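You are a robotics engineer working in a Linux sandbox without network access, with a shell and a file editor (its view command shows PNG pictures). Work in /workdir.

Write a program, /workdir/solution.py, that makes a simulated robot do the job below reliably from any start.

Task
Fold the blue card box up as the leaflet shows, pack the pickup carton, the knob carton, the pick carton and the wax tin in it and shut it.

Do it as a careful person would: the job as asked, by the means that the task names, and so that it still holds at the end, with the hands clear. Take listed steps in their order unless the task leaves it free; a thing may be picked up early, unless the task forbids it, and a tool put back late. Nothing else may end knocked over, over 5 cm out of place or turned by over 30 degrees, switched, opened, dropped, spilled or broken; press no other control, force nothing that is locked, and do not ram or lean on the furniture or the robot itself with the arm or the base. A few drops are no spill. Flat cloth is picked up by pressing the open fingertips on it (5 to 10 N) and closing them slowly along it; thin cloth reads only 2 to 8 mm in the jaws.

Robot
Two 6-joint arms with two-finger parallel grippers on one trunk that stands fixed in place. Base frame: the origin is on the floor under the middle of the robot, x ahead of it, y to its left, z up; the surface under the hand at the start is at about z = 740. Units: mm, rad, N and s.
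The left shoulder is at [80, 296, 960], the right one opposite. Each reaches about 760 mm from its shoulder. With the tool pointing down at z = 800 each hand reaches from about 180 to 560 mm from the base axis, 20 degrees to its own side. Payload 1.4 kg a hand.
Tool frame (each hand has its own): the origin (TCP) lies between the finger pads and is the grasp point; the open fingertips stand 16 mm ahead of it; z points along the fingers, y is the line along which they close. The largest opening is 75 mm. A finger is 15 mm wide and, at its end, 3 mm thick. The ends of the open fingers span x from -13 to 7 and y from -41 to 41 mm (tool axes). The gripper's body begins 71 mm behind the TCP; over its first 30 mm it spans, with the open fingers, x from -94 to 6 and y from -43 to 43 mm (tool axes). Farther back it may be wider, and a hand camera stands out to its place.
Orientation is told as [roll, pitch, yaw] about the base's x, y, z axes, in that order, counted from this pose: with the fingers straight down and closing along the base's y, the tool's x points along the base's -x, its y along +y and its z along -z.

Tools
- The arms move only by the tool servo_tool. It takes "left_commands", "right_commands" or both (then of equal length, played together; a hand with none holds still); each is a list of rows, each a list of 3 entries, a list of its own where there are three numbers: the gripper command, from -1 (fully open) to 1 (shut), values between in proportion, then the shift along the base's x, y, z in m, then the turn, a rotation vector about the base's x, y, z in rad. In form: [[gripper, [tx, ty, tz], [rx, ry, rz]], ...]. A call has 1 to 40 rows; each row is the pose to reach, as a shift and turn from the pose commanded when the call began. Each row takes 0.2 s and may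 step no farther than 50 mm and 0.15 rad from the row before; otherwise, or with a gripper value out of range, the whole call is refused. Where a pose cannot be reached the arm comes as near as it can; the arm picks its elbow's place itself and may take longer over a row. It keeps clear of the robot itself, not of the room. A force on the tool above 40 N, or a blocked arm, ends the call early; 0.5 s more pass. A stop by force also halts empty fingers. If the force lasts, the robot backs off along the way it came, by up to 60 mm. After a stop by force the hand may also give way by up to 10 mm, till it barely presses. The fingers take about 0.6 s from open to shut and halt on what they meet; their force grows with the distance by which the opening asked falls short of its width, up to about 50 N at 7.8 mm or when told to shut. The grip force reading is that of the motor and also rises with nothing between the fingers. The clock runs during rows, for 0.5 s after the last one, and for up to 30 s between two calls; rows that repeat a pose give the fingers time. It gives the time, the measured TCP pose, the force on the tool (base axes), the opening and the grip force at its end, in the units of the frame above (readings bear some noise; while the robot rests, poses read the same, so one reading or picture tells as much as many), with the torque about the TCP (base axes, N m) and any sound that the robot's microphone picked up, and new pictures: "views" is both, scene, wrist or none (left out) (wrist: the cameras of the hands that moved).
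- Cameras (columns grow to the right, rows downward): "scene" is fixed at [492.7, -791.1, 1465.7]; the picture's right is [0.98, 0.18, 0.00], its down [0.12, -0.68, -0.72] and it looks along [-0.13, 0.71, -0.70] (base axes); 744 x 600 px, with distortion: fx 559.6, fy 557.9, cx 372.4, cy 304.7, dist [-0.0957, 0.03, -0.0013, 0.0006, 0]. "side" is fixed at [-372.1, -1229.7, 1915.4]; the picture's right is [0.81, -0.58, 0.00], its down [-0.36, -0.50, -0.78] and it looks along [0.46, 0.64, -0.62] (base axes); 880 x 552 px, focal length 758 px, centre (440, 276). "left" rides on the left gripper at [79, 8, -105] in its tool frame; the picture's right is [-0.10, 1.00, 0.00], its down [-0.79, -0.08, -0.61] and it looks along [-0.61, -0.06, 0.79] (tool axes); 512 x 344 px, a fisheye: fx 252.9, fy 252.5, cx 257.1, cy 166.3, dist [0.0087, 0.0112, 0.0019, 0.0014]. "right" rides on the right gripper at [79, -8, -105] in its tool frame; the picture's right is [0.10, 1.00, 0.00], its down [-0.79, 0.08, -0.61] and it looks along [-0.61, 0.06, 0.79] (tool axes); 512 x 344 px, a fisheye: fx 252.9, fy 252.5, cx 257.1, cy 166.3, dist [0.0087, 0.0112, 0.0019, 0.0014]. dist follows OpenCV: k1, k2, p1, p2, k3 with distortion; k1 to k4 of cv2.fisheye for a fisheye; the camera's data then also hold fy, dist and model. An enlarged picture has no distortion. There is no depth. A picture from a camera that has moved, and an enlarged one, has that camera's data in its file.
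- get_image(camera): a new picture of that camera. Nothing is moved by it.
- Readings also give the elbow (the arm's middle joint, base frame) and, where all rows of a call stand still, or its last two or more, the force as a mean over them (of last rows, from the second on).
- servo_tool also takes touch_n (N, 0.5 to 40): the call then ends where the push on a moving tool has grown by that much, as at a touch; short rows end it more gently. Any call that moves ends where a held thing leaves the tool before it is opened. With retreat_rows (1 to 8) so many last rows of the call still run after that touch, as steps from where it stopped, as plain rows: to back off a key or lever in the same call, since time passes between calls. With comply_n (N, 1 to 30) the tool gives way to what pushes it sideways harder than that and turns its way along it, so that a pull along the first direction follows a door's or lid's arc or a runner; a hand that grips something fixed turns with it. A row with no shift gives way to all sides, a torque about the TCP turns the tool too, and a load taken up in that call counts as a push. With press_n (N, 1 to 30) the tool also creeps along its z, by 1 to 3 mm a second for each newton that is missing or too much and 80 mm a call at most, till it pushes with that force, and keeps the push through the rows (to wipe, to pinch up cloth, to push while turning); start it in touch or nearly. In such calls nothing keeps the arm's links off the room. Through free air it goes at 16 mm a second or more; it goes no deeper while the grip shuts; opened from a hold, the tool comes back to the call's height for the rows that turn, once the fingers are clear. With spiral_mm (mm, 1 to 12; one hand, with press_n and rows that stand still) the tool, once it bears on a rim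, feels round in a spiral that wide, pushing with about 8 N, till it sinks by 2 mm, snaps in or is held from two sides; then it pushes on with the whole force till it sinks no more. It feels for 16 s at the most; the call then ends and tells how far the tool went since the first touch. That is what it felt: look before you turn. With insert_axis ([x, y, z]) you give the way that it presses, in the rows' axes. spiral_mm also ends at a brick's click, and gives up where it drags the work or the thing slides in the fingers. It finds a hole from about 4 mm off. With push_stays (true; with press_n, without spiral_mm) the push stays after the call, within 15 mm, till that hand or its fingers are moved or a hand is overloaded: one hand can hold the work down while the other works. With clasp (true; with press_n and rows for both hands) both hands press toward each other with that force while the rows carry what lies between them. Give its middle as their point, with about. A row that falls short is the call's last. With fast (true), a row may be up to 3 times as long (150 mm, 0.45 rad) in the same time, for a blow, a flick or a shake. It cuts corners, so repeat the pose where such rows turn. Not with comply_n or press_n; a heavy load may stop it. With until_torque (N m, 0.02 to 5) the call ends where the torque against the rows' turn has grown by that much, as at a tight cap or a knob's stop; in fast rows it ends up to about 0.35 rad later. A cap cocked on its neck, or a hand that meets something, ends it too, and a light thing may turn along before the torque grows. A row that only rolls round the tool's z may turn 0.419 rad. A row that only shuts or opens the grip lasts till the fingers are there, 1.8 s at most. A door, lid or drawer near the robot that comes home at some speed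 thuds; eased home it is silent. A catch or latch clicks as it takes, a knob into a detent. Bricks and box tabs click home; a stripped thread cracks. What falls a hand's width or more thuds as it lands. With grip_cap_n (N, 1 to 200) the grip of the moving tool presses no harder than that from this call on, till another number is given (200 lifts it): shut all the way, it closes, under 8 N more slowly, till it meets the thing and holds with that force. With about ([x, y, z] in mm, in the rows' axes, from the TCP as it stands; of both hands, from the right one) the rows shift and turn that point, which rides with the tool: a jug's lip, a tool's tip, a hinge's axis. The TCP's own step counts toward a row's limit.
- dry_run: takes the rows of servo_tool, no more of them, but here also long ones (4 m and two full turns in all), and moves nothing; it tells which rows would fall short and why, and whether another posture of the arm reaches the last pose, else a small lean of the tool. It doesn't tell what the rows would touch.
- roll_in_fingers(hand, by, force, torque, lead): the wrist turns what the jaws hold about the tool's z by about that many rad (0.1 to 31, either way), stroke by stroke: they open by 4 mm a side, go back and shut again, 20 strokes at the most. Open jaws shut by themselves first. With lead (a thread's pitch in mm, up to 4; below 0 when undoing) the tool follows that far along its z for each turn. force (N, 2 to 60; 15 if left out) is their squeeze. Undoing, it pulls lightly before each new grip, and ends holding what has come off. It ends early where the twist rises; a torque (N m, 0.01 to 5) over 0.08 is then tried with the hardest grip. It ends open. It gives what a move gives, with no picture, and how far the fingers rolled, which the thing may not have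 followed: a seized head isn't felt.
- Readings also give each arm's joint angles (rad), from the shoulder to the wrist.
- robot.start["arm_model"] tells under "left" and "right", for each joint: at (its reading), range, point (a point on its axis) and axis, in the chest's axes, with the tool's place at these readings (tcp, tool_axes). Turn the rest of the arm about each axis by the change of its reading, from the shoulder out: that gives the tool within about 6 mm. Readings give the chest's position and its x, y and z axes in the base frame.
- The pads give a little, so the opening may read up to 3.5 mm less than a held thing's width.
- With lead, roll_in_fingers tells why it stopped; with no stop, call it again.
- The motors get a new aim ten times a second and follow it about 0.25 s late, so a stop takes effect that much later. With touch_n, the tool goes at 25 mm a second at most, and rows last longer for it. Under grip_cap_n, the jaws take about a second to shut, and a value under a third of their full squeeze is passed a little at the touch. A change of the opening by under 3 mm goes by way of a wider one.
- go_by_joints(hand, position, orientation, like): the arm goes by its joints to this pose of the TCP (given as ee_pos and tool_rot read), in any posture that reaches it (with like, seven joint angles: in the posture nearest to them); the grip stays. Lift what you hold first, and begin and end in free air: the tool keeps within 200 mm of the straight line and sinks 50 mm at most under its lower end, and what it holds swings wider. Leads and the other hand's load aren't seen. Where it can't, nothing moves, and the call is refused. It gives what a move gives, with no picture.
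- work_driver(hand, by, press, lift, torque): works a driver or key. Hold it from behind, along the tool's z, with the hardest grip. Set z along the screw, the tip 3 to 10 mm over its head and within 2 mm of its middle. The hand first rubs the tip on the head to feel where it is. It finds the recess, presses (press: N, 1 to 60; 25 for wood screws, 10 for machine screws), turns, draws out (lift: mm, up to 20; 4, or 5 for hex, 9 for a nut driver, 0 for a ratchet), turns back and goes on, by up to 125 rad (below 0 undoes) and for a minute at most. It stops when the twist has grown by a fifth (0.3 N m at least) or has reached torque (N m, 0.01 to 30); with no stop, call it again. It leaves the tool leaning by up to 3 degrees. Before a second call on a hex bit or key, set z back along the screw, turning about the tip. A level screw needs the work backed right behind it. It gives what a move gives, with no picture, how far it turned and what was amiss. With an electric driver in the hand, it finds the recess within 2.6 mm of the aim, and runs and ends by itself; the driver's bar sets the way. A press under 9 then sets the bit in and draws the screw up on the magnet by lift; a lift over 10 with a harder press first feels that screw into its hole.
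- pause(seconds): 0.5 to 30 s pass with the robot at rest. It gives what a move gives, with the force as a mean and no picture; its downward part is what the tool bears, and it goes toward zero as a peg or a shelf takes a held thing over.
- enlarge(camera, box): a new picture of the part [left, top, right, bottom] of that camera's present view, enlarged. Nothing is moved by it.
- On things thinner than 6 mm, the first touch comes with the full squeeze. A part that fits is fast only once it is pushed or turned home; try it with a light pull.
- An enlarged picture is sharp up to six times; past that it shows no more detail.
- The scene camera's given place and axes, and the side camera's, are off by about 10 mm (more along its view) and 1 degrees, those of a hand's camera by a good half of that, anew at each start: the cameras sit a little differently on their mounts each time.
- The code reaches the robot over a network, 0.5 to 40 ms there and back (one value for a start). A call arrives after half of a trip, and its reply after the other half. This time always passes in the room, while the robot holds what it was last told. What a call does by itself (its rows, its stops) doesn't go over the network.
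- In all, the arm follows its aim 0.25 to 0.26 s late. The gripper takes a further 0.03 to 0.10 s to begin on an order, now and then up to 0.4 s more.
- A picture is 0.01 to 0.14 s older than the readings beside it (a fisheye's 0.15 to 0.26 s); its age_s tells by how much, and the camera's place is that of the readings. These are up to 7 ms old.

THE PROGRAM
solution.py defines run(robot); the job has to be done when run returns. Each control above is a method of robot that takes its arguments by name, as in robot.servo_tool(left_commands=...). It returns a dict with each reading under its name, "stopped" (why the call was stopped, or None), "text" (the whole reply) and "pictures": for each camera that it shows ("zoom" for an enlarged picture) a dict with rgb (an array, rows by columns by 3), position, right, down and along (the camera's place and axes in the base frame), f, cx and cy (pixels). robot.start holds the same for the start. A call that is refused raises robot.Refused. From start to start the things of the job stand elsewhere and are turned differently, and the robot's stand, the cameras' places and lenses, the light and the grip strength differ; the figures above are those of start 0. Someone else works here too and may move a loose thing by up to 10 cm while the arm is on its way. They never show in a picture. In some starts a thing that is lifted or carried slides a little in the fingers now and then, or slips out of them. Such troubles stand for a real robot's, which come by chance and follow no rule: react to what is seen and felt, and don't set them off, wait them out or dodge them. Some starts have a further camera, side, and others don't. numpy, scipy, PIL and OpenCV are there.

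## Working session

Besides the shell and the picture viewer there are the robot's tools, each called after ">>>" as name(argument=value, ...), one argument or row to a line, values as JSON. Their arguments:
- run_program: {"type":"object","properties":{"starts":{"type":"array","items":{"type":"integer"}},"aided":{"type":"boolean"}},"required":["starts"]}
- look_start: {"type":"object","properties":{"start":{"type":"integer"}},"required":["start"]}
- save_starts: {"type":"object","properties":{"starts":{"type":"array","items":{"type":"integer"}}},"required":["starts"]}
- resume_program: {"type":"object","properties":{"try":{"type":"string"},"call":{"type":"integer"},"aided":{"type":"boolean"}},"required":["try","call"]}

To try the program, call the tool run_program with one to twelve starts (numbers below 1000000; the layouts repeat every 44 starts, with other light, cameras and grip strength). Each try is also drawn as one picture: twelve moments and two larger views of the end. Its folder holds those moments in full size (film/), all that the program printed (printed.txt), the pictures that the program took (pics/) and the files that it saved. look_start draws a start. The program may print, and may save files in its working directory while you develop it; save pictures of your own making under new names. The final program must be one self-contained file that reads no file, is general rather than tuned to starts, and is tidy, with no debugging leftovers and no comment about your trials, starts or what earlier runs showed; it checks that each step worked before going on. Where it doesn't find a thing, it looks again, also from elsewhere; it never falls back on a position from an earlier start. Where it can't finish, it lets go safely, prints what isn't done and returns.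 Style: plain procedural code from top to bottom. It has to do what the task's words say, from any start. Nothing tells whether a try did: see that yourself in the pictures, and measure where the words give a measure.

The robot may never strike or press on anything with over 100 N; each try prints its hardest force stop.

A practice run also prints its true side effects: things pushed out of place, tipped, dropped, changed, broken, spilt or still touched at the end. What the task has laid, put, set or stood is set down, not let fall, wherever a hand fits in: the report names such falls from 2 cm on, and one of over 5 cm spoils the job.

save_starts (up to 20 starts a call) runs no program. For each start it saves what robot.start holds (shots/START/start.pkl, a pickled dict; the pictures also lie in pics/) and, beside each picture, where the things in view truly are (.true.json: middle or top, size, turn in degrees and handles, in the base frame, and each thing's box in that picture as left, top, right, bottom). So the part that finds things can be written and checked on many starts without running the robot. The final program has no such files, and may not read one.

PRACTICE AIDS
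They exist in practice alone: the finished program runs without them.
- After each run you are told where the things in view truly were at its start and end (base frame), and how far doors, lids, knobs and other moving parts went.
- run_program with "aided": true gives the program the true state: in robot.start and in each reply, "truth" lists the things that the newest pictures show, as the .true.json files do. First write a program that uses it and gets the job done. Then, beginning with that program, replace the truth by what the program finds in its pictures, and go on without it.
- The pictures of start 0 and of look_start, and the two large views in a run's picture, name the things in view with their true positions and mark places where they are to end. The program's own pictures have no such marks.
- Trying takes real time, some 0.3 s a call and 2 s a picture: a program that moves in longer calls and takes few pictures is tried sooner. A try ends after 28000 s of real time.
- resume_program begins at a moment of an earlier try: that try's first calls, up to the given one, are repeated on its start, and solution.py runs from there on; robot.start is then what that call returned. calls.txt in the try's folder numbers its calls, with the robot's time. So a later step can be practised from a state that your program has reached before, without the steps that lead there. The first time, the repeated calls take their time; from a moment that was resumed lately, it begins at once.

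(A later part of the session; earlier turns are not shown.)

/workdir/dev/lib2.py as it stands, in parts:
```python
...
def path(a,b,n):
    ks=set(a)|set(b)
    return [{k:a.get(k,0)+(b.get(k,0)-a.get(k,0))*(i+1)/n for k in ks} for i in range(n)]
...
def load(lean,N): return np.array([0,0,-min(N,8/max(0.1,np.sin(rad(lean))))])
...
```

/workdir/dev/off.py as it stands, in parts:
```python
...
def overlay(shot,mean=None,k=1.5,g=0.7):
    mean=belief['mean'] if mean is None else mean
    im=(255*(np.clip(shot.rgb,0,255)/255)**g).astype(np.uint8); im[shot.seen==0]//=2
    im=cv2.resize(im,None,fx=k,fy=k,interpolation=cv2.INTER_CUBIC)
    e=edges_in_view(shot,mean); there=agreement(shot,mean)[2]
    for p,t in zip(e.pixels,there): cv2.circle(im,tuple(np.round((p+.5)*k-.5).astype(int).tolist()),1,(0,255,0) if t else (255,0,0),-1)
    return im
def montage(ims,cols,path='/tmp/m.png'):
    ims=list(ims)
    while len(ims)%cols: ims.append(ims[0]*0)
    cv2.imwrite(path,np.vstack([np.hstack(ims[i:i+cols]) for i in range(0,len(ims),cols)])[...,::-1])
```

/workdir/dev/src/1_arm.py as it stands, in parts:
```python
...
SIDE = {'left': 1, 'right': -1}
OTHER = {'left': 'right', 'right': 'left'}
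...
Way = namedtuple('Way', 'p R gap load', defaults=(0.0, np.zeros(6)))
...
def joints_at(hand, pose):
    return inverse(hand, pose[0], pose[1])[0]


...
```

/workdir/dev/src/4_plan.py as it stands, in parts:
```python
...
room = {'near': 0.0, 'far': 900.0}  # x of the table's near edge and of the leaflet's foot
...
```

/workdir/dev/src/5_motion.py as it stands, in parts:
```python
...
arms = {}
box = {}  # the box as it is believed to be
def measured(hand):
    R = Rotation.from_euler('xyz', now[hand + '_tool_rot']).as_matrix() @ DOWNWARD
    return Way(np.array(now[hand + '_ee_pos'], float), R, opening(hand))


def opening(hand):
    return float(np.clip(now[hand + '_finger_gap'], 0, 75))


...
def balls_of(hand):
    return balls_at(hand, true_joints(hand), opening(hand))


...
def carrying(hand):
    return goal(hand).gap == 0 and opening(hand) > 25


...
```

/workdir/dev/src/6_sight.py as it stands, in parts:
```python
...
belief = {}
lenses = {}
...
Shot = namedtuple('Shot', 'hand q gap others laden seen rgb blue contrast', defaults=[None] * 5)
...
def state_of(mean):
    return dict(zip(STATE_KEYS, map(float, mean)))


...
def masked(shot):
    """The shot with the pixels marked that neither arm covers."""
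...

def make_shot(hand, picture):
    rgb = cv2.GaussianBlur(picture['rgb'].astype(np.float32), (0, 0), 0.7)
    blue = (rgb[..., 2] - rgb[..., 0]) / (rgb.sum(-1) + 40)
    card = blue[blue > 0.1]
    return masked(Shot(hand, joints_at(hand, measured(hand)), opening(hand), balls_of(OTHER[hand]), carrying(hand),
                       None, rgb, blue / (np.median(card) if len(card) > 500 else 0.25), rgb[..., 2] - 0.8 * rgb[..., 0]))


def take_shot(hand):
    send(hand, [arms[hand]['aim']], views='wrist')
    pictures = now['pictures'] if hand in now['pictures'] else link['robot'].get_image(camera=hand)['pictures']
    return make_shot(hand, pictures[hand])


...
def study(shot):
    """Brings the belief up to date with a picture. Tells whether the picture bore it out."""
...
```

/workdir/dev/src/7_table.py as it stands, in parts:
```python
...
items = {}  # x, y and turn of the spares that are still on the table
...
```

>>> run_program(
  starts=[0,5,7,10],
  aided=true,
)

```text
start 0: the program ran to its end; ended at 463 s after 257 calls; force stops 0; side effects: order box is still touched; order box left side is still touched; picture: runs/087_start0/film.png
truly, at the start (base frame, mm): blue card box middle [354.0, -99.0, 741.0], turned -155.0 degrees; pickup carton middle [388.0, 181.0, 753.0], turned -76.0 degrees; blue card box inside top [355.0, -100.0, 743.0], turned -155.0 degrees; knob carton middle [244.0, 146.0, 752.0], turned -35.0 degrees; pick carton middle [293.0, 256.0, 749.0], turned 123.0 degrees; wax tin middle [518.0, 220.0, 749.0], turned 92.0 degrees; blue card box right front ear middle [192.0, -56.0, 741.0], turned to -0.0 degrees (shut 90.0, open 0.0); blue card box right side middle [238.0, -153.0, 741.0], turned to -0.0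 degrees (shut 90.0, open 0.0); blue card box front wall middle [308.0, -1.0, 741.0], turned to -0.0 degrees (shut 90.0, open 0.0); blue card box wall top middle [295.0, 26.0, 741.0], turned to 0.0 degrees (shut 90.0, open 0.0); new roller middle [338.0, 360.0, 758.0], turned -70.0 degrees; blue card box inner wall middle [283.0, 53.0, 741.0], turned to 0.0 degrees (shut 90.0, open 0.0); blue card box right back ear middle [284.0, -250.0, 741.0], turned to 0.0 degrees (shut 90.0, open 0.0); blue card box back wall middle [400.0, -196.0, 741.0], turned to -0.0 degrees (shut 90.0, open 0.0); crank middle [353.0, 485.0, 805.0], turned -90.0 degrees; blue card box left front ear middle [424.0, 53.0, 741.0], turned to -0.0 degrees (shut 90.0, open 0.0)
truly, at the end (base frame, mm): blue card box middle [379.0, -114.0, 741.0], turned -178.0 degrees; pickup carton middle [388.0, 181.0, 753.0], turned -76.0 degrees; blue card box inside top [379.0, -116.0, 743.0], turned -178.0 degrees; knob carton middle [244.0, 146.0, 752.0], turned -35.0 degrees; pick carton middle [293.0, 256.0, 749.0], turned 123.0 degrees; wax tin middle [518.0, 220.0, 749.0], turned 92.0 degrees; blue card box left side middle [479.0, -110.0, 768.0], turned to 92.0 degrees (shut 90.0, open 0.0); blue card box left front ear middle [447.0, -30.0, 767.0], turned to 84.8 degrees (shut 90.0, open 0.0); blue card box back wall middle [384.0, -222.0, 741.0], turned to 0.1 degrees (shut 90.0, open 0.0); blue card box right side middle [277.0, -118.0, 768.0], turned to 89.6 degrees (shut 90.0, open 0.0); blue card box left back ear middle [491.0, -216.0, 768.0], turned to -14.3 degrees (shut 90.0, open 0.0); blue card box front wall middle [374.0, -6.0, 741.0], turned to -0.0 degrees (shut 90.0, open 0.0);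 blue card box right back ear middle [268.0, -223.0, 768.0], turned to -27.3 degrees (shut 90.0, open 0.0); blue card box wall top middle [373.0, 24.0, 742.0], turned to 0.1 degrees (shut 90.0, open 0.0); blue card box right front ear middle [258.0, -16.0, 768.0], turned to -31.1 degrees (shut 90.0, open 0.0); blue card box inner wall middle [372.0, 53.0, 748.0], turned to 13.9 degrees (shut 90.0, open 0.0)
truly, parts that move: blue card box right front ear turns from 90 (shut) to 0 (open) degrees: -0 at the start, -58.9 to 0.2 on the way, -31.1 at the end; blue card box right side turns from 90 (shut) to 0 (open) degrees: -0 at the start, -0 to 154.9 on the way, 89.6 at the end; blue card box front wall turns from 90 (shut) to 0 (open) degrees: -0 at the start, -0.3 to 0.3 on the way, -0 at the end; blue card box wall top turns from 90 (shut) to 0 (open) degrees: 0 at the start, -0.8 to 8.4 on the way, 0.1 at the end; blue card box inner wall turns from 90 (shut) to 0 (open) degrees: 0 at the start, -0.2 to 34.7 on the way, 13.9 at the end; blue card box right back ear turns from 90 (shut) to 0 (open) degrees: 0 at the start, -52.2 to 0.4 on the way, -27.3 at the end; blue card box back wall turns from 90 (shut) to 0 (open) degrees: -0 at the start, -0 to 0.2 on the way, 0.1 at the end; blue card box left front ear turns from 90 (shut) to 0 (open) degrees: -0 at the start, -31.6 to 154.7 on the way, 84.8 at the end
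CRASH in 2 ution.py", line 2258, in g
    r=f(*a,**k)
  File "solution.py", line 1930, in bend
    move(hand, *during[4:], step=12 if ear else 8)
    ~~~~^^^^^^^^^^^^^^^^^^^^^^^^^^^^^^^^^^^^^^^^^^
  File "solution.py", line 766, in move
    return play(hand, rows)
  File "solution.py", line 750, in play
    arm.update(goal=rows[-1], lead=lead)
                    ~~~~^^^^
IndexError: list index out of range

start 5: the program ran to its end; ended at 109 s after 55 calls; force stops 0; side effects: none; picture: runs/087_start5/film.png
truly, at the start (base frame, mm): blue card box middle [376.0, -138.0, 741.0], turned -155.0 degrees; pickup carton middle [516.0, 97.0, 753.0], turned 101.0 degrees; blue card box inside top [377.0, -140.0, 743.0], turned -155.0 degrees; knob carton middle [239.0, 124.0, 752.0], turned -170.0 degrees; pick carton middle [431.0, 266.0, 749.0], turned 63.0 degrees; wax tin middle [332.0, 144.0, 749.0], turned 94.0 degrees; blue card box front wall middle [329.0, -40.0, 741.0], turned to -0.0 degrees (shut 90.0, open 0.0); blue card box wall top middle [317.0, -13.0, 741.0], turned to 0.0 degrees (shut 90.0, open 0.0); new roller middle [338.0, 310.0, 758.0], turned -70.0 degrees; blue card box inner wall middle [304.0, 13.0, 741.0], turned to 0.0 degrees (shut 90.0, open 0.0); blue card box right front ear middle [214.0, -96.0, 741.0], turned to -0.0 degrees (shut 90.0, open 0.0); blue card box right side middle [260.0, -193.0, 741.0], turned to 0.0 degrees (shut 90.0, open 0.0); blue card box left front ear middle [446.0, 14.0, 741.0], turned to -0.0 degrees (shut 90.0, open 0.0); blue card box left side middle [492.0, -84.0, 741.0], turned to -0.0 degrees (shut 90.0, open 0.0); crank middle [353.0, 435.0, 805.0], turned -90.0 degrees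; blue card box back wall middle [422.0, -236.0, 741.0], turned to 0.0 degrees (shut 90.0, open 0.0)
truly, at the end (base frame, mm): blue card box middle [376.0, -138.0, 741.0], turned -155.0 degrees; pickup carton middle [516.0, 97.0, 753.0], turned 101.0 degrees; blue card box inside top [377.0, -140.0, 743.0], turned -155.0 degrees; knob carton middle [239.0, 124.0, 752.0], turned -170.0 degrees; pick carton middle [431.0, 266.0, 749.0], turned 63.0 degrees; wax tin middle [332.0, 144.0, 749.0], turned 94.0 degrees; red thumb nut middle [353.0, 470.0, 813.0], turned -90.0 degrees; crank middle [353.0, 435.0, 805.0], turned -90.0 degrees; small black nut middle [376.0, 437.0, 779.0], turned -90.0 degrees; brass guide roller middle [376.0, 437.0, 767.0], turned -90.0 degrees; small black nut middle [376.0, 503.0, 779.0], turned -90.0 degrees; rusty roller middle [353.0, 470.0, 778.0], turned -90.0 degrees; brass guide roller middle [376.0, 503.0, 767.0], turned -90.0 degrees; blue card box right side middle [260.0, -193.0, 741.0], turned to 0.0 degrees (shut 90.0, open 0.0); blue card box right front ear middle [214.0, -96.0, 741.0], turned to -0.0 degrees (shut 90.0, open 0.0); bender leaflet middle [627.0, 490.0, 873.0], turned -90.0 degrees
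truly, parts that move: blue card box front wall turns from 90 (shut) to 0 (open) degrees: -0 at the start, -0 to -0 on the way, -0 at the end; blue card box wall top turns from 90 (shut) to 0 (open) degrees: 0 at the start, 0 to 0 on the way, 0 at the end; blue card box inner wall turns from 90 (shut) to 0 (open) degrees: 0 at the start, 0 to 0 on the way, 0 at the end; blue card box right front ear turns from 90 (shut) to 0 (open) degrees: -0 at the start, -0 to -0 on the way, -0 at the end; blue card box right side turns from 90 (shut) to 0 (open) degrees: 0 at the start, 0 to 0 on the way, 0 at the end; blue card box left front ear turns from 90 (shut) to 0 (open) degrees: -0 at the start, -0 to -0 on the way, -0 at the end; blue card box left side turns from 90 (shut) to 0 (open) degrees: -0 at the start, -0 to -0 on the way, -0 at the end; blue card box back wall turns from 90 (shut) to 0 (open) degrees: 0 at the start, 0 to 0 on the way, 0 at the end
FAILED in 0 the knob carton cannot be found

start 7: the program ran to its end; ended at 385 s after 228 calls; force stops 1, the hardest at 40 N; side effects: none; picture: runs/087_start7/film.png
truly, at the start (base frame, mm): blue card box middle [296.0, -186.0, 741.0], turned -174.0 degrees; pickup carton middle [512.0, 128.0, 753.0], turned -179.0 degrees; blue card box inside top [296.0, -188.0, 743.0], turned -174.0 degrees; knob carton middle [495.0, -55.0, 752.0], turned 11.0 degrees; pick carton middle [494.0, 51.0, 749.0], turned 45.0 degrees; wax tin middle [333.0, 83.0, 749.0], turned 168.0 degrees; new roller middle [288.0, 210.0, 758.0], turned -70.0 degrees; blue card box inner wall middle [278.0, -20.0, 741.0], turned to 0.0 degrees (shut 90.0, open 0.0); blue card box back wall middle [307.0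, -294.0, 741.0], turned to 0.0 degrees (shut 90.0, open 0.0); blue card box left side middle [423.0, -173.0, 741.0], turned to -0.0 degrees (shut 90.0, open 0.0); blue card box wall top middle [281.0, -49.0, 741.0], turned to 0.0 degrees (shut 90.0, open 0.0); blue card box left back ear middle [434.0, -280.0, 741.0], turned to 0.0 degrees (shut 90.0, open 0.0); crank middle [303.0, 335.0, 805.0], turned -90.0 degrees; blue card box front wall middle [284.0, -78.0, 741.0], turned to -0.0 degrees (shut 90.0, open 0.0); blue card box left front ear middle [412.0, -66.0, 741.0], turned to -0.0 degrees (shut 90.0, open 0.0); small black nut middle [326.0, 337.0, 779.0], turned -90.0 degrees
truly, at the end (base frame, mm): blue card box middle [327.0, -173.0, 741.0], turned -169.0 degrees; pickup carton middle [512.0, 128.0, 753.0], turned -179.0 degrees; blue card box inside top [327.0, -174.0, 743.0], turned -169.0 degrees; knob carton middle [495.0, -55.0, 752.0], turned 11.0 degrees; pick carton middle [494.0, 51.0, 749.0], turned 45.0 degrees; wax tin middle [333.0, 83.0, 749.0], turned 168.0 degrees; blue card box left side middle [428.0, -153.0, 768.0], turned to 87.2 degrees (shut 90.0, open 0.0); blue card box left front ear middle [414.0, -47.0, 768.0], turned to -13.3 degrees (shut 90.0, open 0.0); blue card box left back ear middle [455.0, -256.0, 768.0], turned to -13.3 degrees (shut 90.0, open 0.0); box leaflet middle [672.0, -135.0, 873.0], turned -90.0 degrees; blue card box front wall middle [306.0, -66.0, 742.0], turned to 0.0 degrees (shut 90.0, open 0.0); blue card box back wall middle [348.0, -279.0, 742.0], turned to 0.0 degrees (shut 90.0, open 0.0); blue card box wall top middle [300.0, -37.0, 742.0], turned to -0.0 degrees (shut 90.0, open 0.0);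 crank middle [303.0, 335.0, 805.0], turned -90.0 degrees; blue card box inner wall middle [295.0, -8.0, 742.0], turned to -0.0 degrees (shut 90.0, open 0.0); blue card box left lid wing middle [484.0, -361.0, 742.0], turned to 0.0 degrees (shut 90.0, open 0.0)
truly, parts that move: blue card box inner wall turns from 90 (shut) to 0 (open) degrees: 0 at the start, 0 to 0 on the way, -0 at the end; blue card box back wall turns from 90 (shut) to 0 (open) degrees: 0 at the start, 0 to 0.1 on the way, 0 at the end; blue card box left side turns from 90 (shut) to 0 (open) degrees: -0 at the start, -0 to 146.8 on the way, 87.2 at the end; blue card box wall top turns from 90 (shut) to 0 (open) degrees: 0 at the start, -0.1 to 0 on the way, -0 at the end; blue card box left back ear turns from 90 (shut) to 0 (open) degrees: 0 at the start, -27.9 to 0.1 on the way, -13.3 at the end; blue card box front wall turns from 90 (shut) to 0 (open) degrees: -0 at the start, -0 to 0.2 on the way, 0 at the end; blue card box left front ear turns from 90 (shut) to 0 (open) degrees: -0 at the start, -27.9 to 0.1 on the way, -13.3 at the end; blue card box lid flap turns from 90 (shut) to 0 (open) degrees: -0 at the start, -0 to -0 on the way, -0 at the end
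FAILED in 1 the arms cannot get at the box

start 10: the program ran to its end; ended at 316 s after 167 calls; force stops 0; side effects: none; picture: runs/087_start10/film.png
truly, at the start (base frame, mm): blue card box middle [370.0, -212.0, 741.0], turned -151.0 degrees; pickup carton middle [521.0, 118.0, 753.0], turned 2.0 degrees; blue card box inside top [371.0, -214.0, 743.0], turned -151.0 degrees; knob carton middle [480.0, 55.0, 752.0], turned -174.0 degrees; pick carton middle [267.0, 52.0, 749.0], turned -149.0 degrees; wax tin middle [196.0, 181.0, 749.0], turned 152.0 degrees; red thumb nut middle [303.0, 420.0, 813.0], turned -90.0 degrees; small black nut middle [326.0, 453.0, 779.0], turned -90.0 degrees; brass guide roller middle [326.0, 453.0, 767.0], turned -90.0 degrees; rusty roller middle [303.0, 420.0, 778.0], turned -90.0 degrees; crank middle [303.0, 385.0, 805.0], turned -90.0 degrees; small black nut middle [326.0, 387.0, 779.0], turned -90.0 degrees; brass guide roller middle [326.0, 387.0, 767.0], turned -90.0 degrees; blue card box front wall middle [318.0, -117.0, 741.0], turned to -0.0 degrees (shut 90.0, open 0.0); blue card box wall top middle [304.0, -91.0, 741.0], turned to 0.0 degrees (shut 90.0, open 0.0); blue card box inner wall middle [290.0, -65.0, 741.0], turned to 0.0 degrees (shut 90.0, open 0.0)
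truly, at the end (base frame, mm): blue card box middle [375.0, -212.0, 741.0], turned -151.0 degrees; pickup carton middle [521.0, 118.0, 753.0], turned 2.0 degrees; blue card box inside top [376.0, -213.0, 743.0], turned -151.0 degrees; knob carton middle [480.0, 55.0, 752.0], turned -174.0 degrees; pick carton middle [267.0, 52.0, 749.0], turned -149.0 degrees; wax tin middle [196.0, 181.0, 749.0], turned 152.0 degrees; blue card box front wall middle [323.0, -117.0, 742.0], turned to 0.6 degrees (shut 90.0, open 0.0); blue card box left side middle [487.0, -150.0, 742.0], turned to 0.1 degrees (shut 90.0, open 0.0); blue card box left front ear middle [435.0, -56.0, 742.0], turned to 0.1 degrees (shut 90.0, open 0.0); blue card box wall top middle [308.0, -91.0, 742.0], turned to -0.1 degrees (shut 90.0, open 0.0); blue card box inner wall middle [294.0, -65.0, 742.0], turned to -0.1 degrees (shut 90.0, open 0.0); blue card box back wall middle [428.0, -306.0, 742.0], turned to 0.0 degrees (shut 90.0, open 0.0); blue card box left back ear middle [539.0, -244.0, 742.0], turned to 0.1 degrees (shut 90.0, open 0.0); blue card box right side middle [264.0, -274.0, 747.0], turned to 10.9 degrees (shut 90.0, open 0.0); blue card box right front ear middle [211.0, -180.0, 747.0], turned to 0.0 degrees (shut 90.0, open 0.0); blue card box right back ear middle [316.0, -368.0, 747.0], turned to 0.2 degrees (shut 90.0, open 0.0)
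truly, parts that move: blue card box front wall turns from 90 (shut) to 0 (open) degrees: -0 at the start, -0 to 0.8 on the way, 0.6 at the end; blue card box wall top turns from 90 (shut) to 0 (open) degrees: 0 at the start, -0.1 to 0 on the way, -0.1 at the end; blue card box inner wall turns from 90 (shut) to 0 (open) degrees: 0 at the start, -0.1 to 0 on the way, -0.1 at the end; blue card box left front ear turns from 90 (shut) to 0 (open) degrees: -0 at the start, -0 to 0.2 on the way, 0.1 at the end; blue card box left side turns from 90 (shut) to 0 (open) degrees: -0 at the start, -0 to 0.1 on the way, 0.1 at the end; blue card box right lid wing turns from 90 (shut) to 0 (open) degrees: 0 at the start, 0 to 0 on the way, 0 at the end; blue card box back wall turns from 90 (shut) to 0 (open) degrees: -0 at the start, -0 to 0.2 on the way, 0 at the end; blue card box lid turns from 90 (shut) to 0 (open) degrees: -0 at the start, -0.3 to -0 on the way, -0.2 at the end
FAILED in 1 the side- stays at 11 degrees
```

```bash
cd /workdir/runs; cat 087_start0/log.txt; echo; cat 087_start5/log.txt
```

```text
   0     0 == 0 finding the things cpu 0
  14    19 look#1r ok 193/196 362(+8) -100(-1) 25(-0)
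  14    19 look#2l ok 116/124 359(+5) -98(+1) 26(+1)
  14    19 look#3r ok 110/111 357(+3) -99(+0) 25(+0)
  14    19 look#4r ok 110/112 353(-1) -101(-2) 25(+0)
  14    19 look#5l ok 150/155 353(-1) -101(-2) 25(+0)
  14    19 look#6l ok 73/73 353(-1) -100(-1) 25(+0)
  16    26 look#7l ok 95/95 353(-1) -100(-1) 25(+0)
  18    30 look#8l ok 110/123 354(-0) -100(-1) 25(+0) FE-=44?
  20    35 look#9l ok 122/122 354(-0) -100(-1) 25(+0) FE-=0
  23    44 look#10r BAD 30/127 354(-0) -100(-1) 25(+0)
  25    50 look#11r ok 108/115 353(-1) -101(-2) 25(+0)
  27    54 look#12r ok 93/100 354(-0) -100(-1) 25(+0)
  27    54 room 184.0 616.0 pickup[391. 181. 104.] knob c[242. 150. 148.] pick c[292. 267. 116.] wax ti[525. 222.  63.]
  27    54 == 1 the side walls cpu 9
  27    54  choose_place -> 0 (354 -100 25) 0s
  27    54  choose_place -> 0 (354 -100 25) 0s
  27    54 fold side- 85 96 160 (375 -120 2)
  27    54  crease side- 160 (375 -120 2)
  27    54     choose_place -> 0 (354 -100 25) 0s
  27    54    make_room -> P(19 {hand: right, flip: -1, along: -35, pitch: 3} None) 1s
  27    54   lift side- right {hand: right, flip: -1, along: -35, pitch: 3}
  29    64     look#13r ok 85/86 354(-0) -100(-1) 25(+0)
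  46    84    look#14r ok 71/74 350(-3) -102(-3) 26(-0) S-=20/18
  46    84  bend side- 160 (375 -120 2)
  46    84     choose_place -> 0 (350 -102 26) 0s
  46    84    make_room -> P(18 {hand: right, flip: -1, along: -45, pitch: -12} (0, 50)) 1s
  46    84   hold_down left 0 50 . 18
  49    94     look#15l ok 78/95 351(-2) -101(-2) 26(-0)
  53   101    look#16r ok 74/76 351(-2) -101(-2) 25(-1)
  66   124   look#17r ok 35/83 351(-2) -101(-2) 25(-1) S-=94?/91 FE-=-0/-31 BE-=0/-28
  68   128    look#18l ok 74/100 351(-2) -102(-3) 26(-0) S-=91/91 FE-=-0/-31 BE-=0/-28
  68   128 fold side+ 85 96 160 (375 -120 2)
  68   128  crease side+ 160 (375 -120 2)
  68   128     choose_place -> 0 (351 -102 26) 0s
  68   128    make_room -> P(17 {hand: right, flip: 1, along: 0, pitch: 3} None) 1s
  69   132   lift side+ right {hand: right, flip: 1, along: 0, pitch: 3}
  71   136     look#19r ok 93/94 351(-2) -101(-2) 26(-0) BE-=-29
  88   158    look#20r BAD 6/41 351(-4) -101(-3) 26(+1) S+=17?/17
  90   163    look#21r ok 144/158 354(-1) -100(-2) 25(+0) S+=16/17 FE-=-30?/-31
  90   163  bend side+ 160 (375 -120 2)
  90   163     choose_place -> 0 (354 -100 25) 0s
  90   163    make_room -> P(15 {hand: left, flip: 1, along: -45, pitch: -22} (-30, -50)) 1s
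  90   163   hold_down right -30 -50 . 18
  92   170     look#22r ok 101/115 354(-1) -100(-2) 25(+0) FE-=-30?/-31
  98   179    look#23l ok 96/101 354(-1) -102(-4) 25(+0) FE-=-30?/-31
 109   201   look#24l ok 75/86 354(-1) -102(-4) 25(-1) S+=79/80 FE-=-31/-31
 109   201  bend side+ 168 (375 -120 2)
 109   201     choose_place -> 0 (354 -102 25) 0s
 109   201    make_room -> P(20 {hand: right, flip: 1, along: 0, pitch: 0} (-30, 50)) 1s
 109   201   hold_down left -30 50 . 18
 112   208     look#25l ok 79/86 353(-2) -101(-3) 25(-1)
 117   217    look#26r ok 64/66 353(-2) -101(-3) 26(-0)
 130   240   look#27r ok 64/69 353(-2) -102(-4) 25(-1) S+=82/83
 130   240  bend side+ 168 (375 -120 2)
 130   240     choose_place -> 0 (353 -102 25) 1s
 130   240    make_room -> P(20 {hand: right, flip: 1, along: 0, pitch: 0} (-30, 50)) 1s
 130   240   hold_down left -30 50 . 18
 132   243     look#28l ok 80/85 353(-2) -102(-4) 25(-1)
 138   250    look#29r ok 65/69 353(-2) -102(-4) 25(-1)
 151   273   look#30r ok 66/70 353(-2) -102(-4) 26(-0) S+=82/84 FE+=-0/-5 BE+=0/-5
 151   273  bend side+ 168 (375 -120 2)
 151   273     choose_place -> 0 (353 -102 26) 0s
 151   273    make_room -> P(20 {hand: right, flip: 1, along: 0, pitch: 0} (-30, 50)) 1s
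 151   273   hold_down left -30 50 . 18
 153   276     look#31l ok 79/86 353(-2) -102(-4) 25(-1) FE+=-0/-5 BE+=0/-5
 157   281    look#32r ok 64/72 353(-2) -102(-4) 26(-0) FE+=-0/-5 BE+=0/-5
 170   304   look#33r ok 56/71 353(-2) -102(-4) 25(-1) S+=84/86 FE+=-0/-9 BE+=0/-9
 170   304  bend side+ 168 (375 -120 2)
 170   304     choose_place -> 0 (353 -102 25) 0s
 170   304    make_room -> P(20 {hand: right, flip: 1, along: 0, pitch: 0} (-30, 50)) 1s
 170   304   hold_down left -30 50 . 18
 172   307     look#34l ok 79/86 353(-2) -101(-3) 25(-1) FE+=-0/-9 BE+=0/-9
 176   312    look#35r ok 54/73 354(-1) -102(-4) 25(-1) FE+=-0/-9 BE+=0/-9
 189   335   look#36r ok 51/69 354(-1) -103(-5) 25(-1) S+=86/88 FE+=-0/-14 BE+=0/-14
 189   335 == 2 the front ears cpu 27
 189   335   choose_place -> 0 (375 -120 2) 4s
 189   335  move_box (375 -120 2)
 193   355    look#37r ok 118/135 353(-2) -101(-3) 25(-1) FE+=-15
 202   367   look#38r ok 115/120 375(-4) -118(-4) 2(-1) FE-=8/-31
 202   367  make_room -> P(15 {hand: left, pitch: -6} (0, -50)) 5s
 202   367 crease inner None (375 -120 2)
 202   367    choose_place -> 0 (375 -118 2) 0s
 202   367   make_room -> P(21 {hand: right, flip: 1, along: 0, pitch: -3} None) 0s
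 202   367  lift inner right {hand: right, flip: 1, along: 0, pitch: -3}
 204   372    look#39r ok 87/100 375(-4) -117(-3) 2(-1) BE+=-16 FE-=8/-31
 222   397   look#40r BAD 3/38 375(-4) -117(-3) 2(+0) IW=17?/14 FE-=8/-31
 224   402   look#41r ok 103/143 376(-3) -116(-2) 2(+0) IW=11/14 S-=123?/90 FE-=7/-31
 224   402 fold front ear+ 79 100 145 (375 -120 2)
 224   402  bend front ear+ 145 (375 -120 2)
 224   402     choose_place -> 0 (376 -116 2) 0s
 224   402    make_room -> P(19 {hand: left, yaw: 0, lean: 20, pitch: -15} (0, -50)) 0s
 224   402   hold_down right 0 -50 . 14
 226   406     look#42r ok 98/134 377(-2) -116(-2) 2(+0) S-=123?/90 FE-=7/-31
 232   416    look#43l ok 74/81 378(-1) -118(-4) 2(-0) S-=123?/90
 244   437   look#44l ok 76/81 378(-1) -117(-3) 2(+0) IW=11/14 S+=80/77 FE+=85/85 S-=123?/90
 244   437 fold side+ 85 96 96 (375 -120 2) 102
 244   437  bend side+ 96 (375 -120 2)
 244   437     choose_place -> 0 (378 -117 2) 0s
 244   437    make_room -> P(21 {hand: right, flip: 1, along: 0, pitch: 0} (0, -20)) 0s
 244   437   hold_down left 0 -20 . 18
 247   448     look#45l ok 104/109 378(-1) -117(-3) 2(-0) IW=11/14 S-=11/90 FE-=40/-31
 253   458    look#46r ok 25/27 378(-1) -116(-2) 2(-0) IW=11/14 S-=11/90 FE-=40/-31
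 257   463 Traceback (most recent call last):
  File "solution.py", line 2297, in run
    say('==',k,name,f'cpu {time.process_time()-t0:.0f}'); step()
                                                          ~~~~^^
  File "solution.py", line 1977, in fold_front_ears
    fold('side' + mark, 85, 96, 96, FRONT_STATION, 102)
    ~~~~^^^^^^^^^^^^^^^^^^^^^^^^^^^^^^^^^^^^^^^^^^^^^^^
  File "solution.py", line 2258, in g
    r=f(*a,**k)
  File "solution.py", line 1949, in fold
    persist(bend, name, over if before < low else middle - 11, station)
    ~~~~~~~^^^^^^^^^^^^^^^^^^^^^^^^^^^^^^^^^^^^^^^^^^^^^^^^^^^^^^^^^^^^
  File "solution.py", line 1585, in persist
    return action(*arguments)
  File "solution.py", line 2258, in g
    r=f(*a,**k)
  File "solution.py", line 1930, in bend
    move(hand, *during[4:], step=12 if ear else 8)
    ~~~~^^^^^^^^^^^^^^^^^^^^^^^^^^^^^^^^^^^^^^^^^^
  File "solution.py", line 766, in move
    return play(hand, rows)
  File "solution.py", line 750, in play
    arm.update(goal=rows[-1], lead=lead)
                    ~~~~^^^^
IndexError: list index out of range


   0     0 == 0 finding the things cpu 0
  14    20 look#1r ok 179/180 389(+13) -136(+2) 27(+2)
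  14    20 look#2l ok 123/129 393(+17) -140(-2) 23(-2)
  14    20 look#3r ok 124/125 392(+16) -141(-3) 24(-1)
  14    20 look#4r ok 112/114 389(+13) -144(-6) 24(-1)
  14    20 look#5l ok 131/141 388(+12) -143(-5) 24(-1)
  14    20 look#6l ok 63/63 388(+12) -143(-5) 24(-1)
  16    27 look#7l ok 95/98 387(+11) -144(-6) 25(-0)
  18    32 look#8l ok 73/97 388(+12) -146(-8) 24(-1)
  20    38 look#9l ok 119/120 388(+12) -146(-8) 24(-1)
  23    46 look#10r ok 86/134 388(+12) -146(-8) 24(-1)
  25    55 look#11r ok 114/118 388(+12) -146(-8) 24(-1)
  27    63 look#12r ok 116/117 390(+14) -144(-6) 25(-0)
  27    63 sight pickup carton
  29    67  look#13l ok 85/90 390(+14) -143(-5) 25(-0)
  29    67  item pickup carton 0.00 None [516.  97. 753. 101.]
  31    70  look#14l ok 61/61 390(+14) -143(-5) 25(-0)
  31    70  item pickup carton 0.80 [541.  93.  97.] [516.  97. 753. 101.]
  31    70 item knob carton 0.00 None [ 239.  124.  752. -170.]
  31    70 item knob carton 0.00 None [ 239.  124.  752. -170.]
  31    70 item knob carton 0.00 None [ 239.  124.  752. -170.]
  31    70 item knob carton 0.00 None [ 239.  124.  752. -170.]
  31    70 item knob carton 0.00 None [ 239.  124.  752. -170.]
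  31    70 item knob carton 0.00 None [ 239.  124.  752. -170.]
  31    70 item knob carton 0.00 None [ 239.  124.  752. -170.]
  31    70 item knob carton 0.00 None [ 239.  124.  752. -170.]
  31    70 item knob carton 0.00 None [ 239.  124.  752. -170.]
  31    70 item knob carton 0.00 None [ 239.  124.  752. -170.]
  31    70 item knob carton 0.00 None [ 239.  124.  752. -170.]
  31    70 item knob carton 0.00 None [ 239.  124.  752. -170.]
  31    70 sight knob carton
  33    73  look#15l ok 86/91 389(+13) -143(-5) 25(-0)
  33    73  item knob carton 0.49 [372. 640. 141.] [ 239.  124.  752. -170.]
  35    75  look#16l ok 60/60 389(+13) -143(-5) 25(-0)
  35    75  item knob carton 0.00 None [ 239.  124.  752. -170.]
  37    78  look#17l ok 105/112 390(+14) -144(-6) 25(-0)
  37    78  item knob carton 0.00 None [ 239.  124.  752. -170.]
  39    82  look#18l ok 90/90 390(+14) -144(-6) 25(-0)
  39    82  item knob carton 0.00 None [ 239.  124.  752. -170.]
  41    86  look#19l ok 58/58 390(+14) -144(-6) 25(-0)
  41    86  item knob carton 0.00 None [ 239.  124.  752. -170.]
  43    89  look#20l ok 0/0 390(+14) -144(-6) 25(-0)
  43    89  item knob carton 0.00 None [ 239.  124.  752. -170.]
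  45    93  look#21l ok 115/117 390(+14) -144(-6) 25(-0)
  45    93  item knob carton 0.00 None [ 239.  124.  752. -170.]
  47    96  look#22l ok 99/105 390(+14) -144(-6) 25(-0)
  47    96  item knob carton 0.00 None [ 239.  124.  752. -170.]
  49   100  look#23l ok 108/118 390(+14) -144(-6) 25(-0)
  49   100  item knob carton 0.00 None [ 239.  124.  752. -170.]
  51   102  look#24l ok 73/73 390(+14) -144(-6) 25(-0)
  51   102  item knob carton 0.00 None [ 239.  124.  752. -170.]
  53   106  look#25l ok 32/34 390(+14) -144(-6) 25(-0)
  53   106  item knob carton 0.00 None [ 239.  124.  752. -170.]
  55   109  look#26l ok 108/116 390(+14) -144(-6) 25(-0)
  55   109  item knob carton 0.00 None [ 239.  124.  752. -170.]
  55   109  !! Failure the knob carton cannot be found
```

```bash
cd /workdir/runs; cat 087_start7/log.txt; echo; cat 087_start10/log.txt
```

```text
   0     0 == 0 finding the things cpu 0
  14    19 look#1r ok 161/162 303(+7) -189(-3) 10(+4)
  14    19 look#2r ok 99/100 299(+3) -185(+1) 7(+1)
  14    19 look#3l ok 91/93 299(+3) -185(+1) 7(+1)
  14    19 look#4l ok 103/112 300(+4) -184(+2) 6(+0)
  14    19 look#5r ok 100/102 300(+4) -184(+2) 7(+1)
  14    19 look#6l ok 69/69 300(+4) -183(+3) 7(+1)
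  16    24 look#7l ok 72/97 299(+3) -182(+4) 7(+1)
  18    29 look#8l ok 114/138 300(+4) -183(+3) 7(+1) S-=58
  20    33 look#9l ok 114/117 300(+4) -183(+3) 7(+1) S-=-3
  23    42 look#10r ok 69/98 300(+4) -183(+3) 7(+1) BE-=-30? W-=123?
  25    46 look#11r BAD 31/139 300(+4) -183(+3) 7(+1) BE-=-30?/0 W-=123?
  27    50 look#12r BAD 48/132 300(+4) -183(+3) 7(+1) BE-=-30?/0 W-=123?
  27    50 room 168.0 584.0 pickup[532. 137.  -2.] knob c[501. -50.  14.] pick c[497.  57.  45.] wax ti[335.  89.  40.]
  27    50 == 1 the side walls cpu 12
  27    50  choose_place -> 1 (360 -170 7) 1s
  27    50  choose_place -> 0 (300 -183 7) 0s
  27    50 fold side+ 85 96 160 (375 -120 2)
  27    50  crease side+ 160 (375 -120 2)
  27    50     choose_place -> 0 (300 -183 7) 0s
  27    50    make_room -> P(19 {hand: right, flip: 1, along: 0, pitch: 3} None) 1s
  27    50   lift side+ right {hand: right, flip: 1, along: 0, pitch: 3}
  29    64     look#13r ok 72/83 301(+5) -182(+4) 7(+1) BE-=2 W-=123?
  41    77    STOP stopped in row 13 (right hand): the arm was blocked (hand on something outside); the commanded pose is now the measured one
  41    80    !! Setback stopped in row 13 (right hand): the arm was blocked (hand on something outside); the commanded pose is now the measured one
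  41    80   back_off
  44    85     look#14r ok 115/136 306(+9) -181(+5) 7(+1) S+=14 W-=1
  44    85     choose_place -> 0 (306 -181 7) 0s
  44    85    make_room -> P(21 {hand: right, flip: 1, along: 0, pitch: 3} None) 3s
  44    85   lift side+ right {hand: right, flip: 1, along: 0, pitch: 3}
  46    91     look#15r ok 70/74 305(+8) -182(+4) 6(+0)
  47    91    STOP stopped in row 2 (right hand): the force on the tool passed its limit at 40 N (the readings are from after the stop); the commande
  47    92    !! Setback stopped in row 2 (right hand): the force on the tool passed its limit at 40 N (the readings are from after the stop); the commande
  47    92   back_off
  50    97     look#16r ok 91/120 304(+9) -182(+4) 7(+1)
  50    97     choose_place -> 0 (304 -182 7) 1s
  50    97    make_room -> P(19 {hand: right, flip: 1, along: 0, pitch: 3} None) 2s
  50    97   lift side+ right {hand: right, flip: 1, along: 0, pitch: 3}
  52   102     look#17r ok 68/72 304(+9) -182(+4) 7(+1)
  68   125    look#18r ok 45/46 305(+8) -181(+6) 7(+1) S+=26/28
  68   125  bend side+ 160 (375 -120 2)
  68   125     choose_place -> 0 (305 -181 7) 0s
  68   125    make_room -> P(18 {hand: right, flip: 1, along: 0, pitch: 0} (-60, 15)) 1s
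  68   125   hold_down left -60 15 . 18
  70   130      TEXT ed as far as the arm can: row 24 (row 24: the arm would meet the robot's body; short by 21.0 mm and 
  71   136     look#19l ok 91/93 303(+6) -181(+6) 7(+1)
  75   138    TEXT ched as far as the arm can: row 6 (row 6: the arm would meet the robot's body; short by 4.0 mm and 0
  77   145    look#20r ok 60/61 303(+6) -183(+4) 7(+1)
  88   166   look#21r ok 63/69 302(+8) -185(+5) 5(+1) S+=79/79
  88   166  bend side+ 168 (375 -120 2)
  88   166     choose_place -> 0 (302 -185 5) 0s
  88   166    make_room -> P(17 {hand: right, flip: 1, along: 0, pitch: 0} (0, 50)) 1s
  88   166   hold_down left 0 50 . 18
  90   170     look#22l ok 58/67 301(+7) -186(+4) 5(+1)
  96   177    look#23r ok 63/65 301(+8) -187(+3) 5(+1)
 107   198   look#24r ok 45/49 300(+7) -186(+3) 4(+0) S+=83/84 FE+=-0/-4 BE+=0/-4
 107   198  bend side+ 168 (375 -120 2)
 107   198     choose_place -> 0 (300 -186 4) 0s
 107   198    make_room -> P(17 {hand: right, flip: 1, along: 0, pitch: 0} (0, 50)) 1s
 107   198   hold_down left 0 50 . 18
 109   202     look#25l ok 58/66 299(+6) -187(+2) 5(+1) FE+=-0/-4 BE+=0/-4
 113   205    TEXT ched as far as the arm can: row 9 (row 9: the arm would meet the robot's body; short by 4.0 mm and 0
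 115   208    look#26r ok 64/65 299(+7) -186(+3) 5(+1) FE+=-0/-4 BE+=0/-4
 126   229   look#27r ok 37/48 299(+7) -186(+3) 4(+0) S+=84/85 FE+=-0/-9 BE+=0/-9
 126   229  bend side+ 168 (375 -120 2)
 126   229     choose_place -> 0 (299 -186 4) 1s
 126   229    make_room -> P(17 {hand: right, flip: 1, along: 0, pitch: 0} (0, 50)) 1s
 126   229   hold_down left 0 50 . 18
 128   233     look#28l ok 59/67 298(+6) -186(+3) 5(+1) FE+=-0/-9 BE+=0/-9
 134   239    look#29r ok 55/66 299(+7) -186(+2) 4(+0) FE+=-0/-9 BE+=0/-9
 145   260   look#30r ok 40/53 299(+7) -186(+2) 4(+1) S+=87/87 FE+=-0/-13 BE+=0/-13
 145   260 fold side- 85 96 160 (375 -120 2)
 145   260  crease side- 160 (375 -120 2)
 145   260     choose_place -> 1 (345 -170 12) 3s
 145   260    move_box (345 -170 12)
 147   265      look#31r ok 54/67 299(+7) -186(+2) 4(+1) FE+=-0/-13 BE+=0/-13
 155   275     look#32r ok 87/96 339(+8) -171(+4) 12(+1) FE+=-0/-13 BE+=0/-13
 155   275    make_room -> P(4 {hand: right, flip: -1, along: -35, pitch: -3} None) 4s
 156   281   lift side- right {hand: right, flip: -1, along: -35, pitch: -3}
 157   281      STOP stopped in row 10 (right hand): the arm was blocked (arm near the robot's body); the commanded pose is now the measured one
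 157   284      !! Setback stopped in row 10 (right hand): the arm was blocked (arm near the robot's body); the commanded pose is now the measured one
 157   284   back_off
 159   285      TEXT ed as far as the arm can: row 14 (row 14: the arm would meet the robot's body; short by 5.0 mm and 0
 160   289     look#33r ok 122/159 338(+7) -171(+4) 12(+1) S-=122?/1
 160   289     choose_place -> 0 (338 -171 12) 0s
 160   289    make_room -> P(4 {hand: right, flip: -1, along: -35, pitch: -3} None) 2s
 160   289   lift side- right {hand: right, flip: -1, along: -35, pitch: -3}
 162   296     look#34r ok 80/85 339(+8) -170(+5) 12(+1) BE+=0/-13 S-=-1/1
 166   299    TEXT ched as far as the arm can: row 2 (row 2: the arm would meet the robot's body; short by 7.0 mm and 0
 180   318    look#35r ok 53/53 335(+8) -168(+5) 12(+1) BE+=0/-13 S-=4/1
 180   318     choose_place -> 1 (345 -170 12) 3s
 180   318    move_box (345 -170 12)
 182   325      look#36r ok 96/111 334(+7) -167(+6) 12(+1) S+=86/87 FE+=-13/-13 BE+=0/-13
 192   336     look#37r ok 94/111 333(+6) -167(+6) 12(+1) BE+=0/-13
 192   336     choose_place -> 1 (345 -170 12) 3s
 192   336    move_box (345 -170 12)
 194   341      look#38r ok 95/112 333(+6) -167(+6) 12(+1) BE+=0/-13
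 204   352     look#39r ok 93/110 334(+7) -167(+6) 12(+1) BE+=0/-13
 204   352     choose_place -> 1 (345 -170 12) 3s
 204   352    move_box (345 -170 12)
 206   358      look#40r ok 99/113 334(+7) -167(+6) 12(+1) BE+=0/-13
 216   369     look#41r ok 93/110 334(+7) -167(+6) 12(+1) BE+=0/-13
 216   369     choose_place -> 1 (345 -170 12) 3s
 216   369    move_box (345 -170 12)
 218   374      look#42r ok 96/113 334(+7) -167(+6) 12(+1) BE+=0/-13
 228   385     look#43r ok 95/111 333(+6) -167(+6) 12(+1) BE+=0/-13
 228   385    !! Failure the arms cannot get at the box

   0     0 == 0 finding the things cpu 0
  14    19 look#1r ok 140/142 386(+16) -208(+4) 29(-0)
  14    19 look#2r ok 133/133 383(+13) -212(+0) 28(-1)
  14    19 look#3l ok 127/136 381(+11) -208(+4) 29(+0)
  14    19 look#4r ok 134/136 381(+11) -208(+4) 29(+0)
  14    19 look#5l ok 120/122 380(+10) -206(+6) 30(+1)
  14    19 look#6l ok 71/71 380(+10) -205(+7) 30(+1)
  16    26 look#7l ok 97/103 379(+9) -204(+8) 30(+1)
  18    31 look#8l ok 93/118 379(+9) -205(+7) 30(+1)
  20    36 look#9l ok 114/119 379(+9) -205(+7) 30(+1)
  23    43 look#10r ok 95/135 380(+10) -204(+8) 30(+1) FE-=124?/-0
  25    47 look#11r BAD 39/126 380(+10) -204(+8) 30(+1) FE-=124?/-0
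  27    54 look#12r ok 118/121 380(+10) -205(+7) 30(+1) FE-=124?
  27    54 sight wax tin
  29    60  look#13l ok 80/83 380(+10) -205(+7) 30(+1) FE-=124?
  29    60  item wax tin 0.20 [322. 536.  20.] [196. 181. 749. 152.]
  31    63  look#14l ok 33/33 380(+10) -205(+7) 30(+1) FE-=124?
  31    63  item wax tin 0.00 None [196. 181. 749. 152.]
  33    66  look#15l ok 92/101 380(+10) -205(+7) 30(+1) FE-=124?
  33    66  item wax tin 0.83 [195. 195.  53.] [196. 181. 749. 152.]
  33    66 room 160.0 616.0 pickup[533. 131.   2.] knob c[487.  76.   9.] pick c[274.  63.  37.] wax ti[195. 195.  53.]
  33    66 == 1 the side walls cpu 12
  33    66  choose_place -> 0 (380 -205 30) 0s
  33    66  choose_place -> 0 (380 -205 30) 0s
  33    66 fold side- 85 96 160 (375 -120 2)
  33    66  crease side- 160 (375 -120 2)
  33    66     choose_place -> 0 (380 -205 30) 0s
  33    66    make_room -> P(21 {hand: right, flip: 1, along: -35, pitch: 3} None) 1s
  34    71   lift side- right {hand: right, flip: 1, along: -35, pitch: 3}
  37    85     look#16r ok 75/80 380(+10) -204(+8) 30(+1) FE-=124?/-0
  41    88    TEXT ched as far as the arm can: row 6 (row 6: the arm would meet the robot's body; short by 5.0 mm and 0
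  42    89    TEXT ched as far as the arm can: row 1 (row 1: the arm would meet the robot's body; short by 6.0 mm and 0
  48    96    TEXT ched as far as the arm can: row 1 (row 1: the arm would meet the robot's body; short by 3.0 mm and 0
  54   107    look#17r ok 50/61 381(+5) -206(+5) 30(+1) S-=13/14 FE-=124?/0
  54   107  bend side- 160 (375 -120 2)
  54   107     choose_place -> 0 (381 -206 30) 0s
  54   107    make_room -> P(19 {hand: right, flip: -1, along: 0, pitch: 0} (60, 50)) 1s
  54   107   hold_down left 60 50 . 18
  57   120     look#18l ok 90/101 381(+5) -206(+5) 30(+1) FE-=124?/0
  61   127    look#19r ok 66/82 385(+9) -204(+7) 30(+1) FE-=124?/0
  74   149   look#20r ok 64/72 385(+10) -204(+7) 30(+1) S-=11?/11 FE-=124?/0
  76   153    look#21r ok 125/149 385(+10) -204(+7) 30(+1) S-=12/11 FE-=124?/0
  76   153  bend side- 160 (375 -120 2)
  76   153     choose_place -> 0 (385 -204 30) 0s
  76   153    make_room -> P(19 {hand: right, flip: -1, along: 0, pitch: 0} (60, 50)) 1s
  76   153   hold_down left 60 50 . 18
  78   156     look#22l ok 92/105 384(+9) -204(+7) 30(+1) FE-=124?/0
  83   164    look#23r ok 69/80 385(+10) -204(+7) 30(+1) FE-=124?/0
  96   187   look#24r ok 68/75 385(+10) -204(+7) 30(+1) S-=10?/11 FE-=124?/0
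  98   192    look#25r ok 132/135 384(+9) -203(+8) 30(+1) S-=12/11 FE-=-1/0
  98   192  bend side- 160 (375 -120 2)
  98   192     choose_place -> 0 (384 -203 30) 0s
  98   192    make_room -> P(19 {hand: right, flip: -1, along: 0, pitch: 0} (60, 50)) 1s
  98   192   hold_down left 60 50 . 18
 100   195     look#26l ok 97/108 385(+10) -204(+7) 30(+1)
 104   203    look#27r ok 68/69 385(+10) -204(+7) 30(+1)
 117   225   look#28r ok 66/67 385(+10) -204(+7) 30(+1) S-=10?/11
 119   232    look#29r ok 147/147 385(+10) -204(+7) 30(+1) S-=11/11
 119   232  bend side- 160 (375 -120 2)
 119   232     choose_place -> 0 (385 -204 30) 0s
 119   232    make_room -> P(19 {hand: right, flip: -1, along: 0, pitch: 0} (60, 50)) 1s
 119   232   hold_down left 60 50 . 18
 121   235     look#30l ok 93/106 385(+10) -204(+7) 30(+1)
 127   246    look#31r ok 70/71 385(+10) -204(+7) 30(+1)
 140   269   look#32r ok 67/67 385(+10) -204(+7) 30(+1) S-=10?/11
 141   269     TEXT ed as far as the arm can: row 10 (row 10: the arm would meet the robot's body; short by 11.0 mm and 
 142   273    look#33r BAD 52/128 385(+10) -204(+7) 30(+1) S-=10?/11
 143   273     TEXT ched as far as the arm can: row 6 (row 6: the arm would meet the robot's body; short by 5.0 mm and 0
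 144   276    look#34r ok 131/136 384(+9) -205(+6) 30(+1) S-=11/11 FE-=39/0
 144   276  bend side- 160 (375 -120 2)
 144   276     choose_place -> 0 (384 -205 30) 0s
 144   276    make_room -> P(19 {hand: right, flip: -1, along: 0, pitch: 0} (60, 50)) 1s
 144   276   hold_down left 60 50 . 18
 146   279     look#35l ok 96/108 384(+9) -205(+6) 30(+1) FE-=39/0
 152   289    look#36r ok 69/75 385(+10) -204(+8) 30(+1) FE-=39/0
 165   311   look#37r ok 74/77 384(+9) -204(+8) 30(+1) S-=12?/11 FE-=2?/0
 167   316    look#38r ok 125/136 384(+9) -204(+8) 30(+1) S-=11/11 FE-=1?/0
 167   316  !! Failure the side- stays at 11 degrees
```

```bash
cd /workdir/dev; cat >> off.py <<'E'
def rundir(r): return glob.glob(f'/workdir/runs/{r}*')[0] if not os.path.isdir(f'/workdir/runs/{r}') else f'/workdir/runs/{r}'
def load_shot(r,k):
    d=rundir(r); S=pickle.load(open(f'{d}/shot{k:03d}.pkl','rb'))
    if lenses.get('_r')!=d: lenses.update(pickle.load(open(f'{d}/lenses.pkl','rb'))); lenses['_r']=d
    belief.update({a:b.copy() for a,b in S['belief'].items()}); box.update(state_of(belief['mean'])); room.update(S['room'])
    s=Shot(*S['shot']); lenses[s.hand].pop('wood',None)
    if S['wood'] is not None: lenses[s.hand]['wood']=S['wood']
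    for h in SIDE: arms[h]=dict(goal=Way(np.zeros(3),np.eye(3),0,S['load']),offset=np.zeros(6),hold=None)
    return coloured_shot(s._replace(rgb=s.rgb.astype(np.float32))),S
def label(im,t):
    cv2.putText(im,t,(4,14),0,0.5,(255,255,0),1); return im
def show(pairs,cols=3,k=1.0,again=False):
    ims=[]
    for r,n in pairs:
        s,S=load_shot(r,n)
        if again: ok=study(s); m=belief['mean']
        else: m=S['after']
        ims.append(label(overlay(s,m,k),f'{r[-7:]} #{n}'))
    montage(ims,cols)
E
python3 - <<'E'
s=open('src/6_sight.py').read()
old=s[s.index("def make_shot("):s.index("def take_shot(")]
new='''def coloured_shot(shot):
    rgb = shot.rgb
    blue = (rgb[..., 2] - rgb[..., 0]) / (rgb.sum(-1) + 40)
    card = blue[blue > 0.1]
    return masked(shot._replace(blue=blue / (np.median(card) if len(card) > 500 else 0.25),
                                contrast=rgb[..., 2] - 0.8 * rgb[..., 0]))


def make_shot(hand, picture):
    return coloured_shot(Shot(hand, joints_at(hand, measured(hand)), opening(hand), balls_of(OTHER[hand]), carrying(hand),
                              None, cv2.GaussianBlur(picture['rgb'].astype(np.float32), (0, 0), 0.7)))


'''
open('src/6_sight.py','w').write(s.replace(old,new))
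E
python3 -c "
exec(open('off.py').read())
show([('087_start0',n) for n in (8,10,17,20,38,40,41,45)]+[('087_start7',n) for n in (8,10,11,33)],3)"
```

```text
(no output)
```

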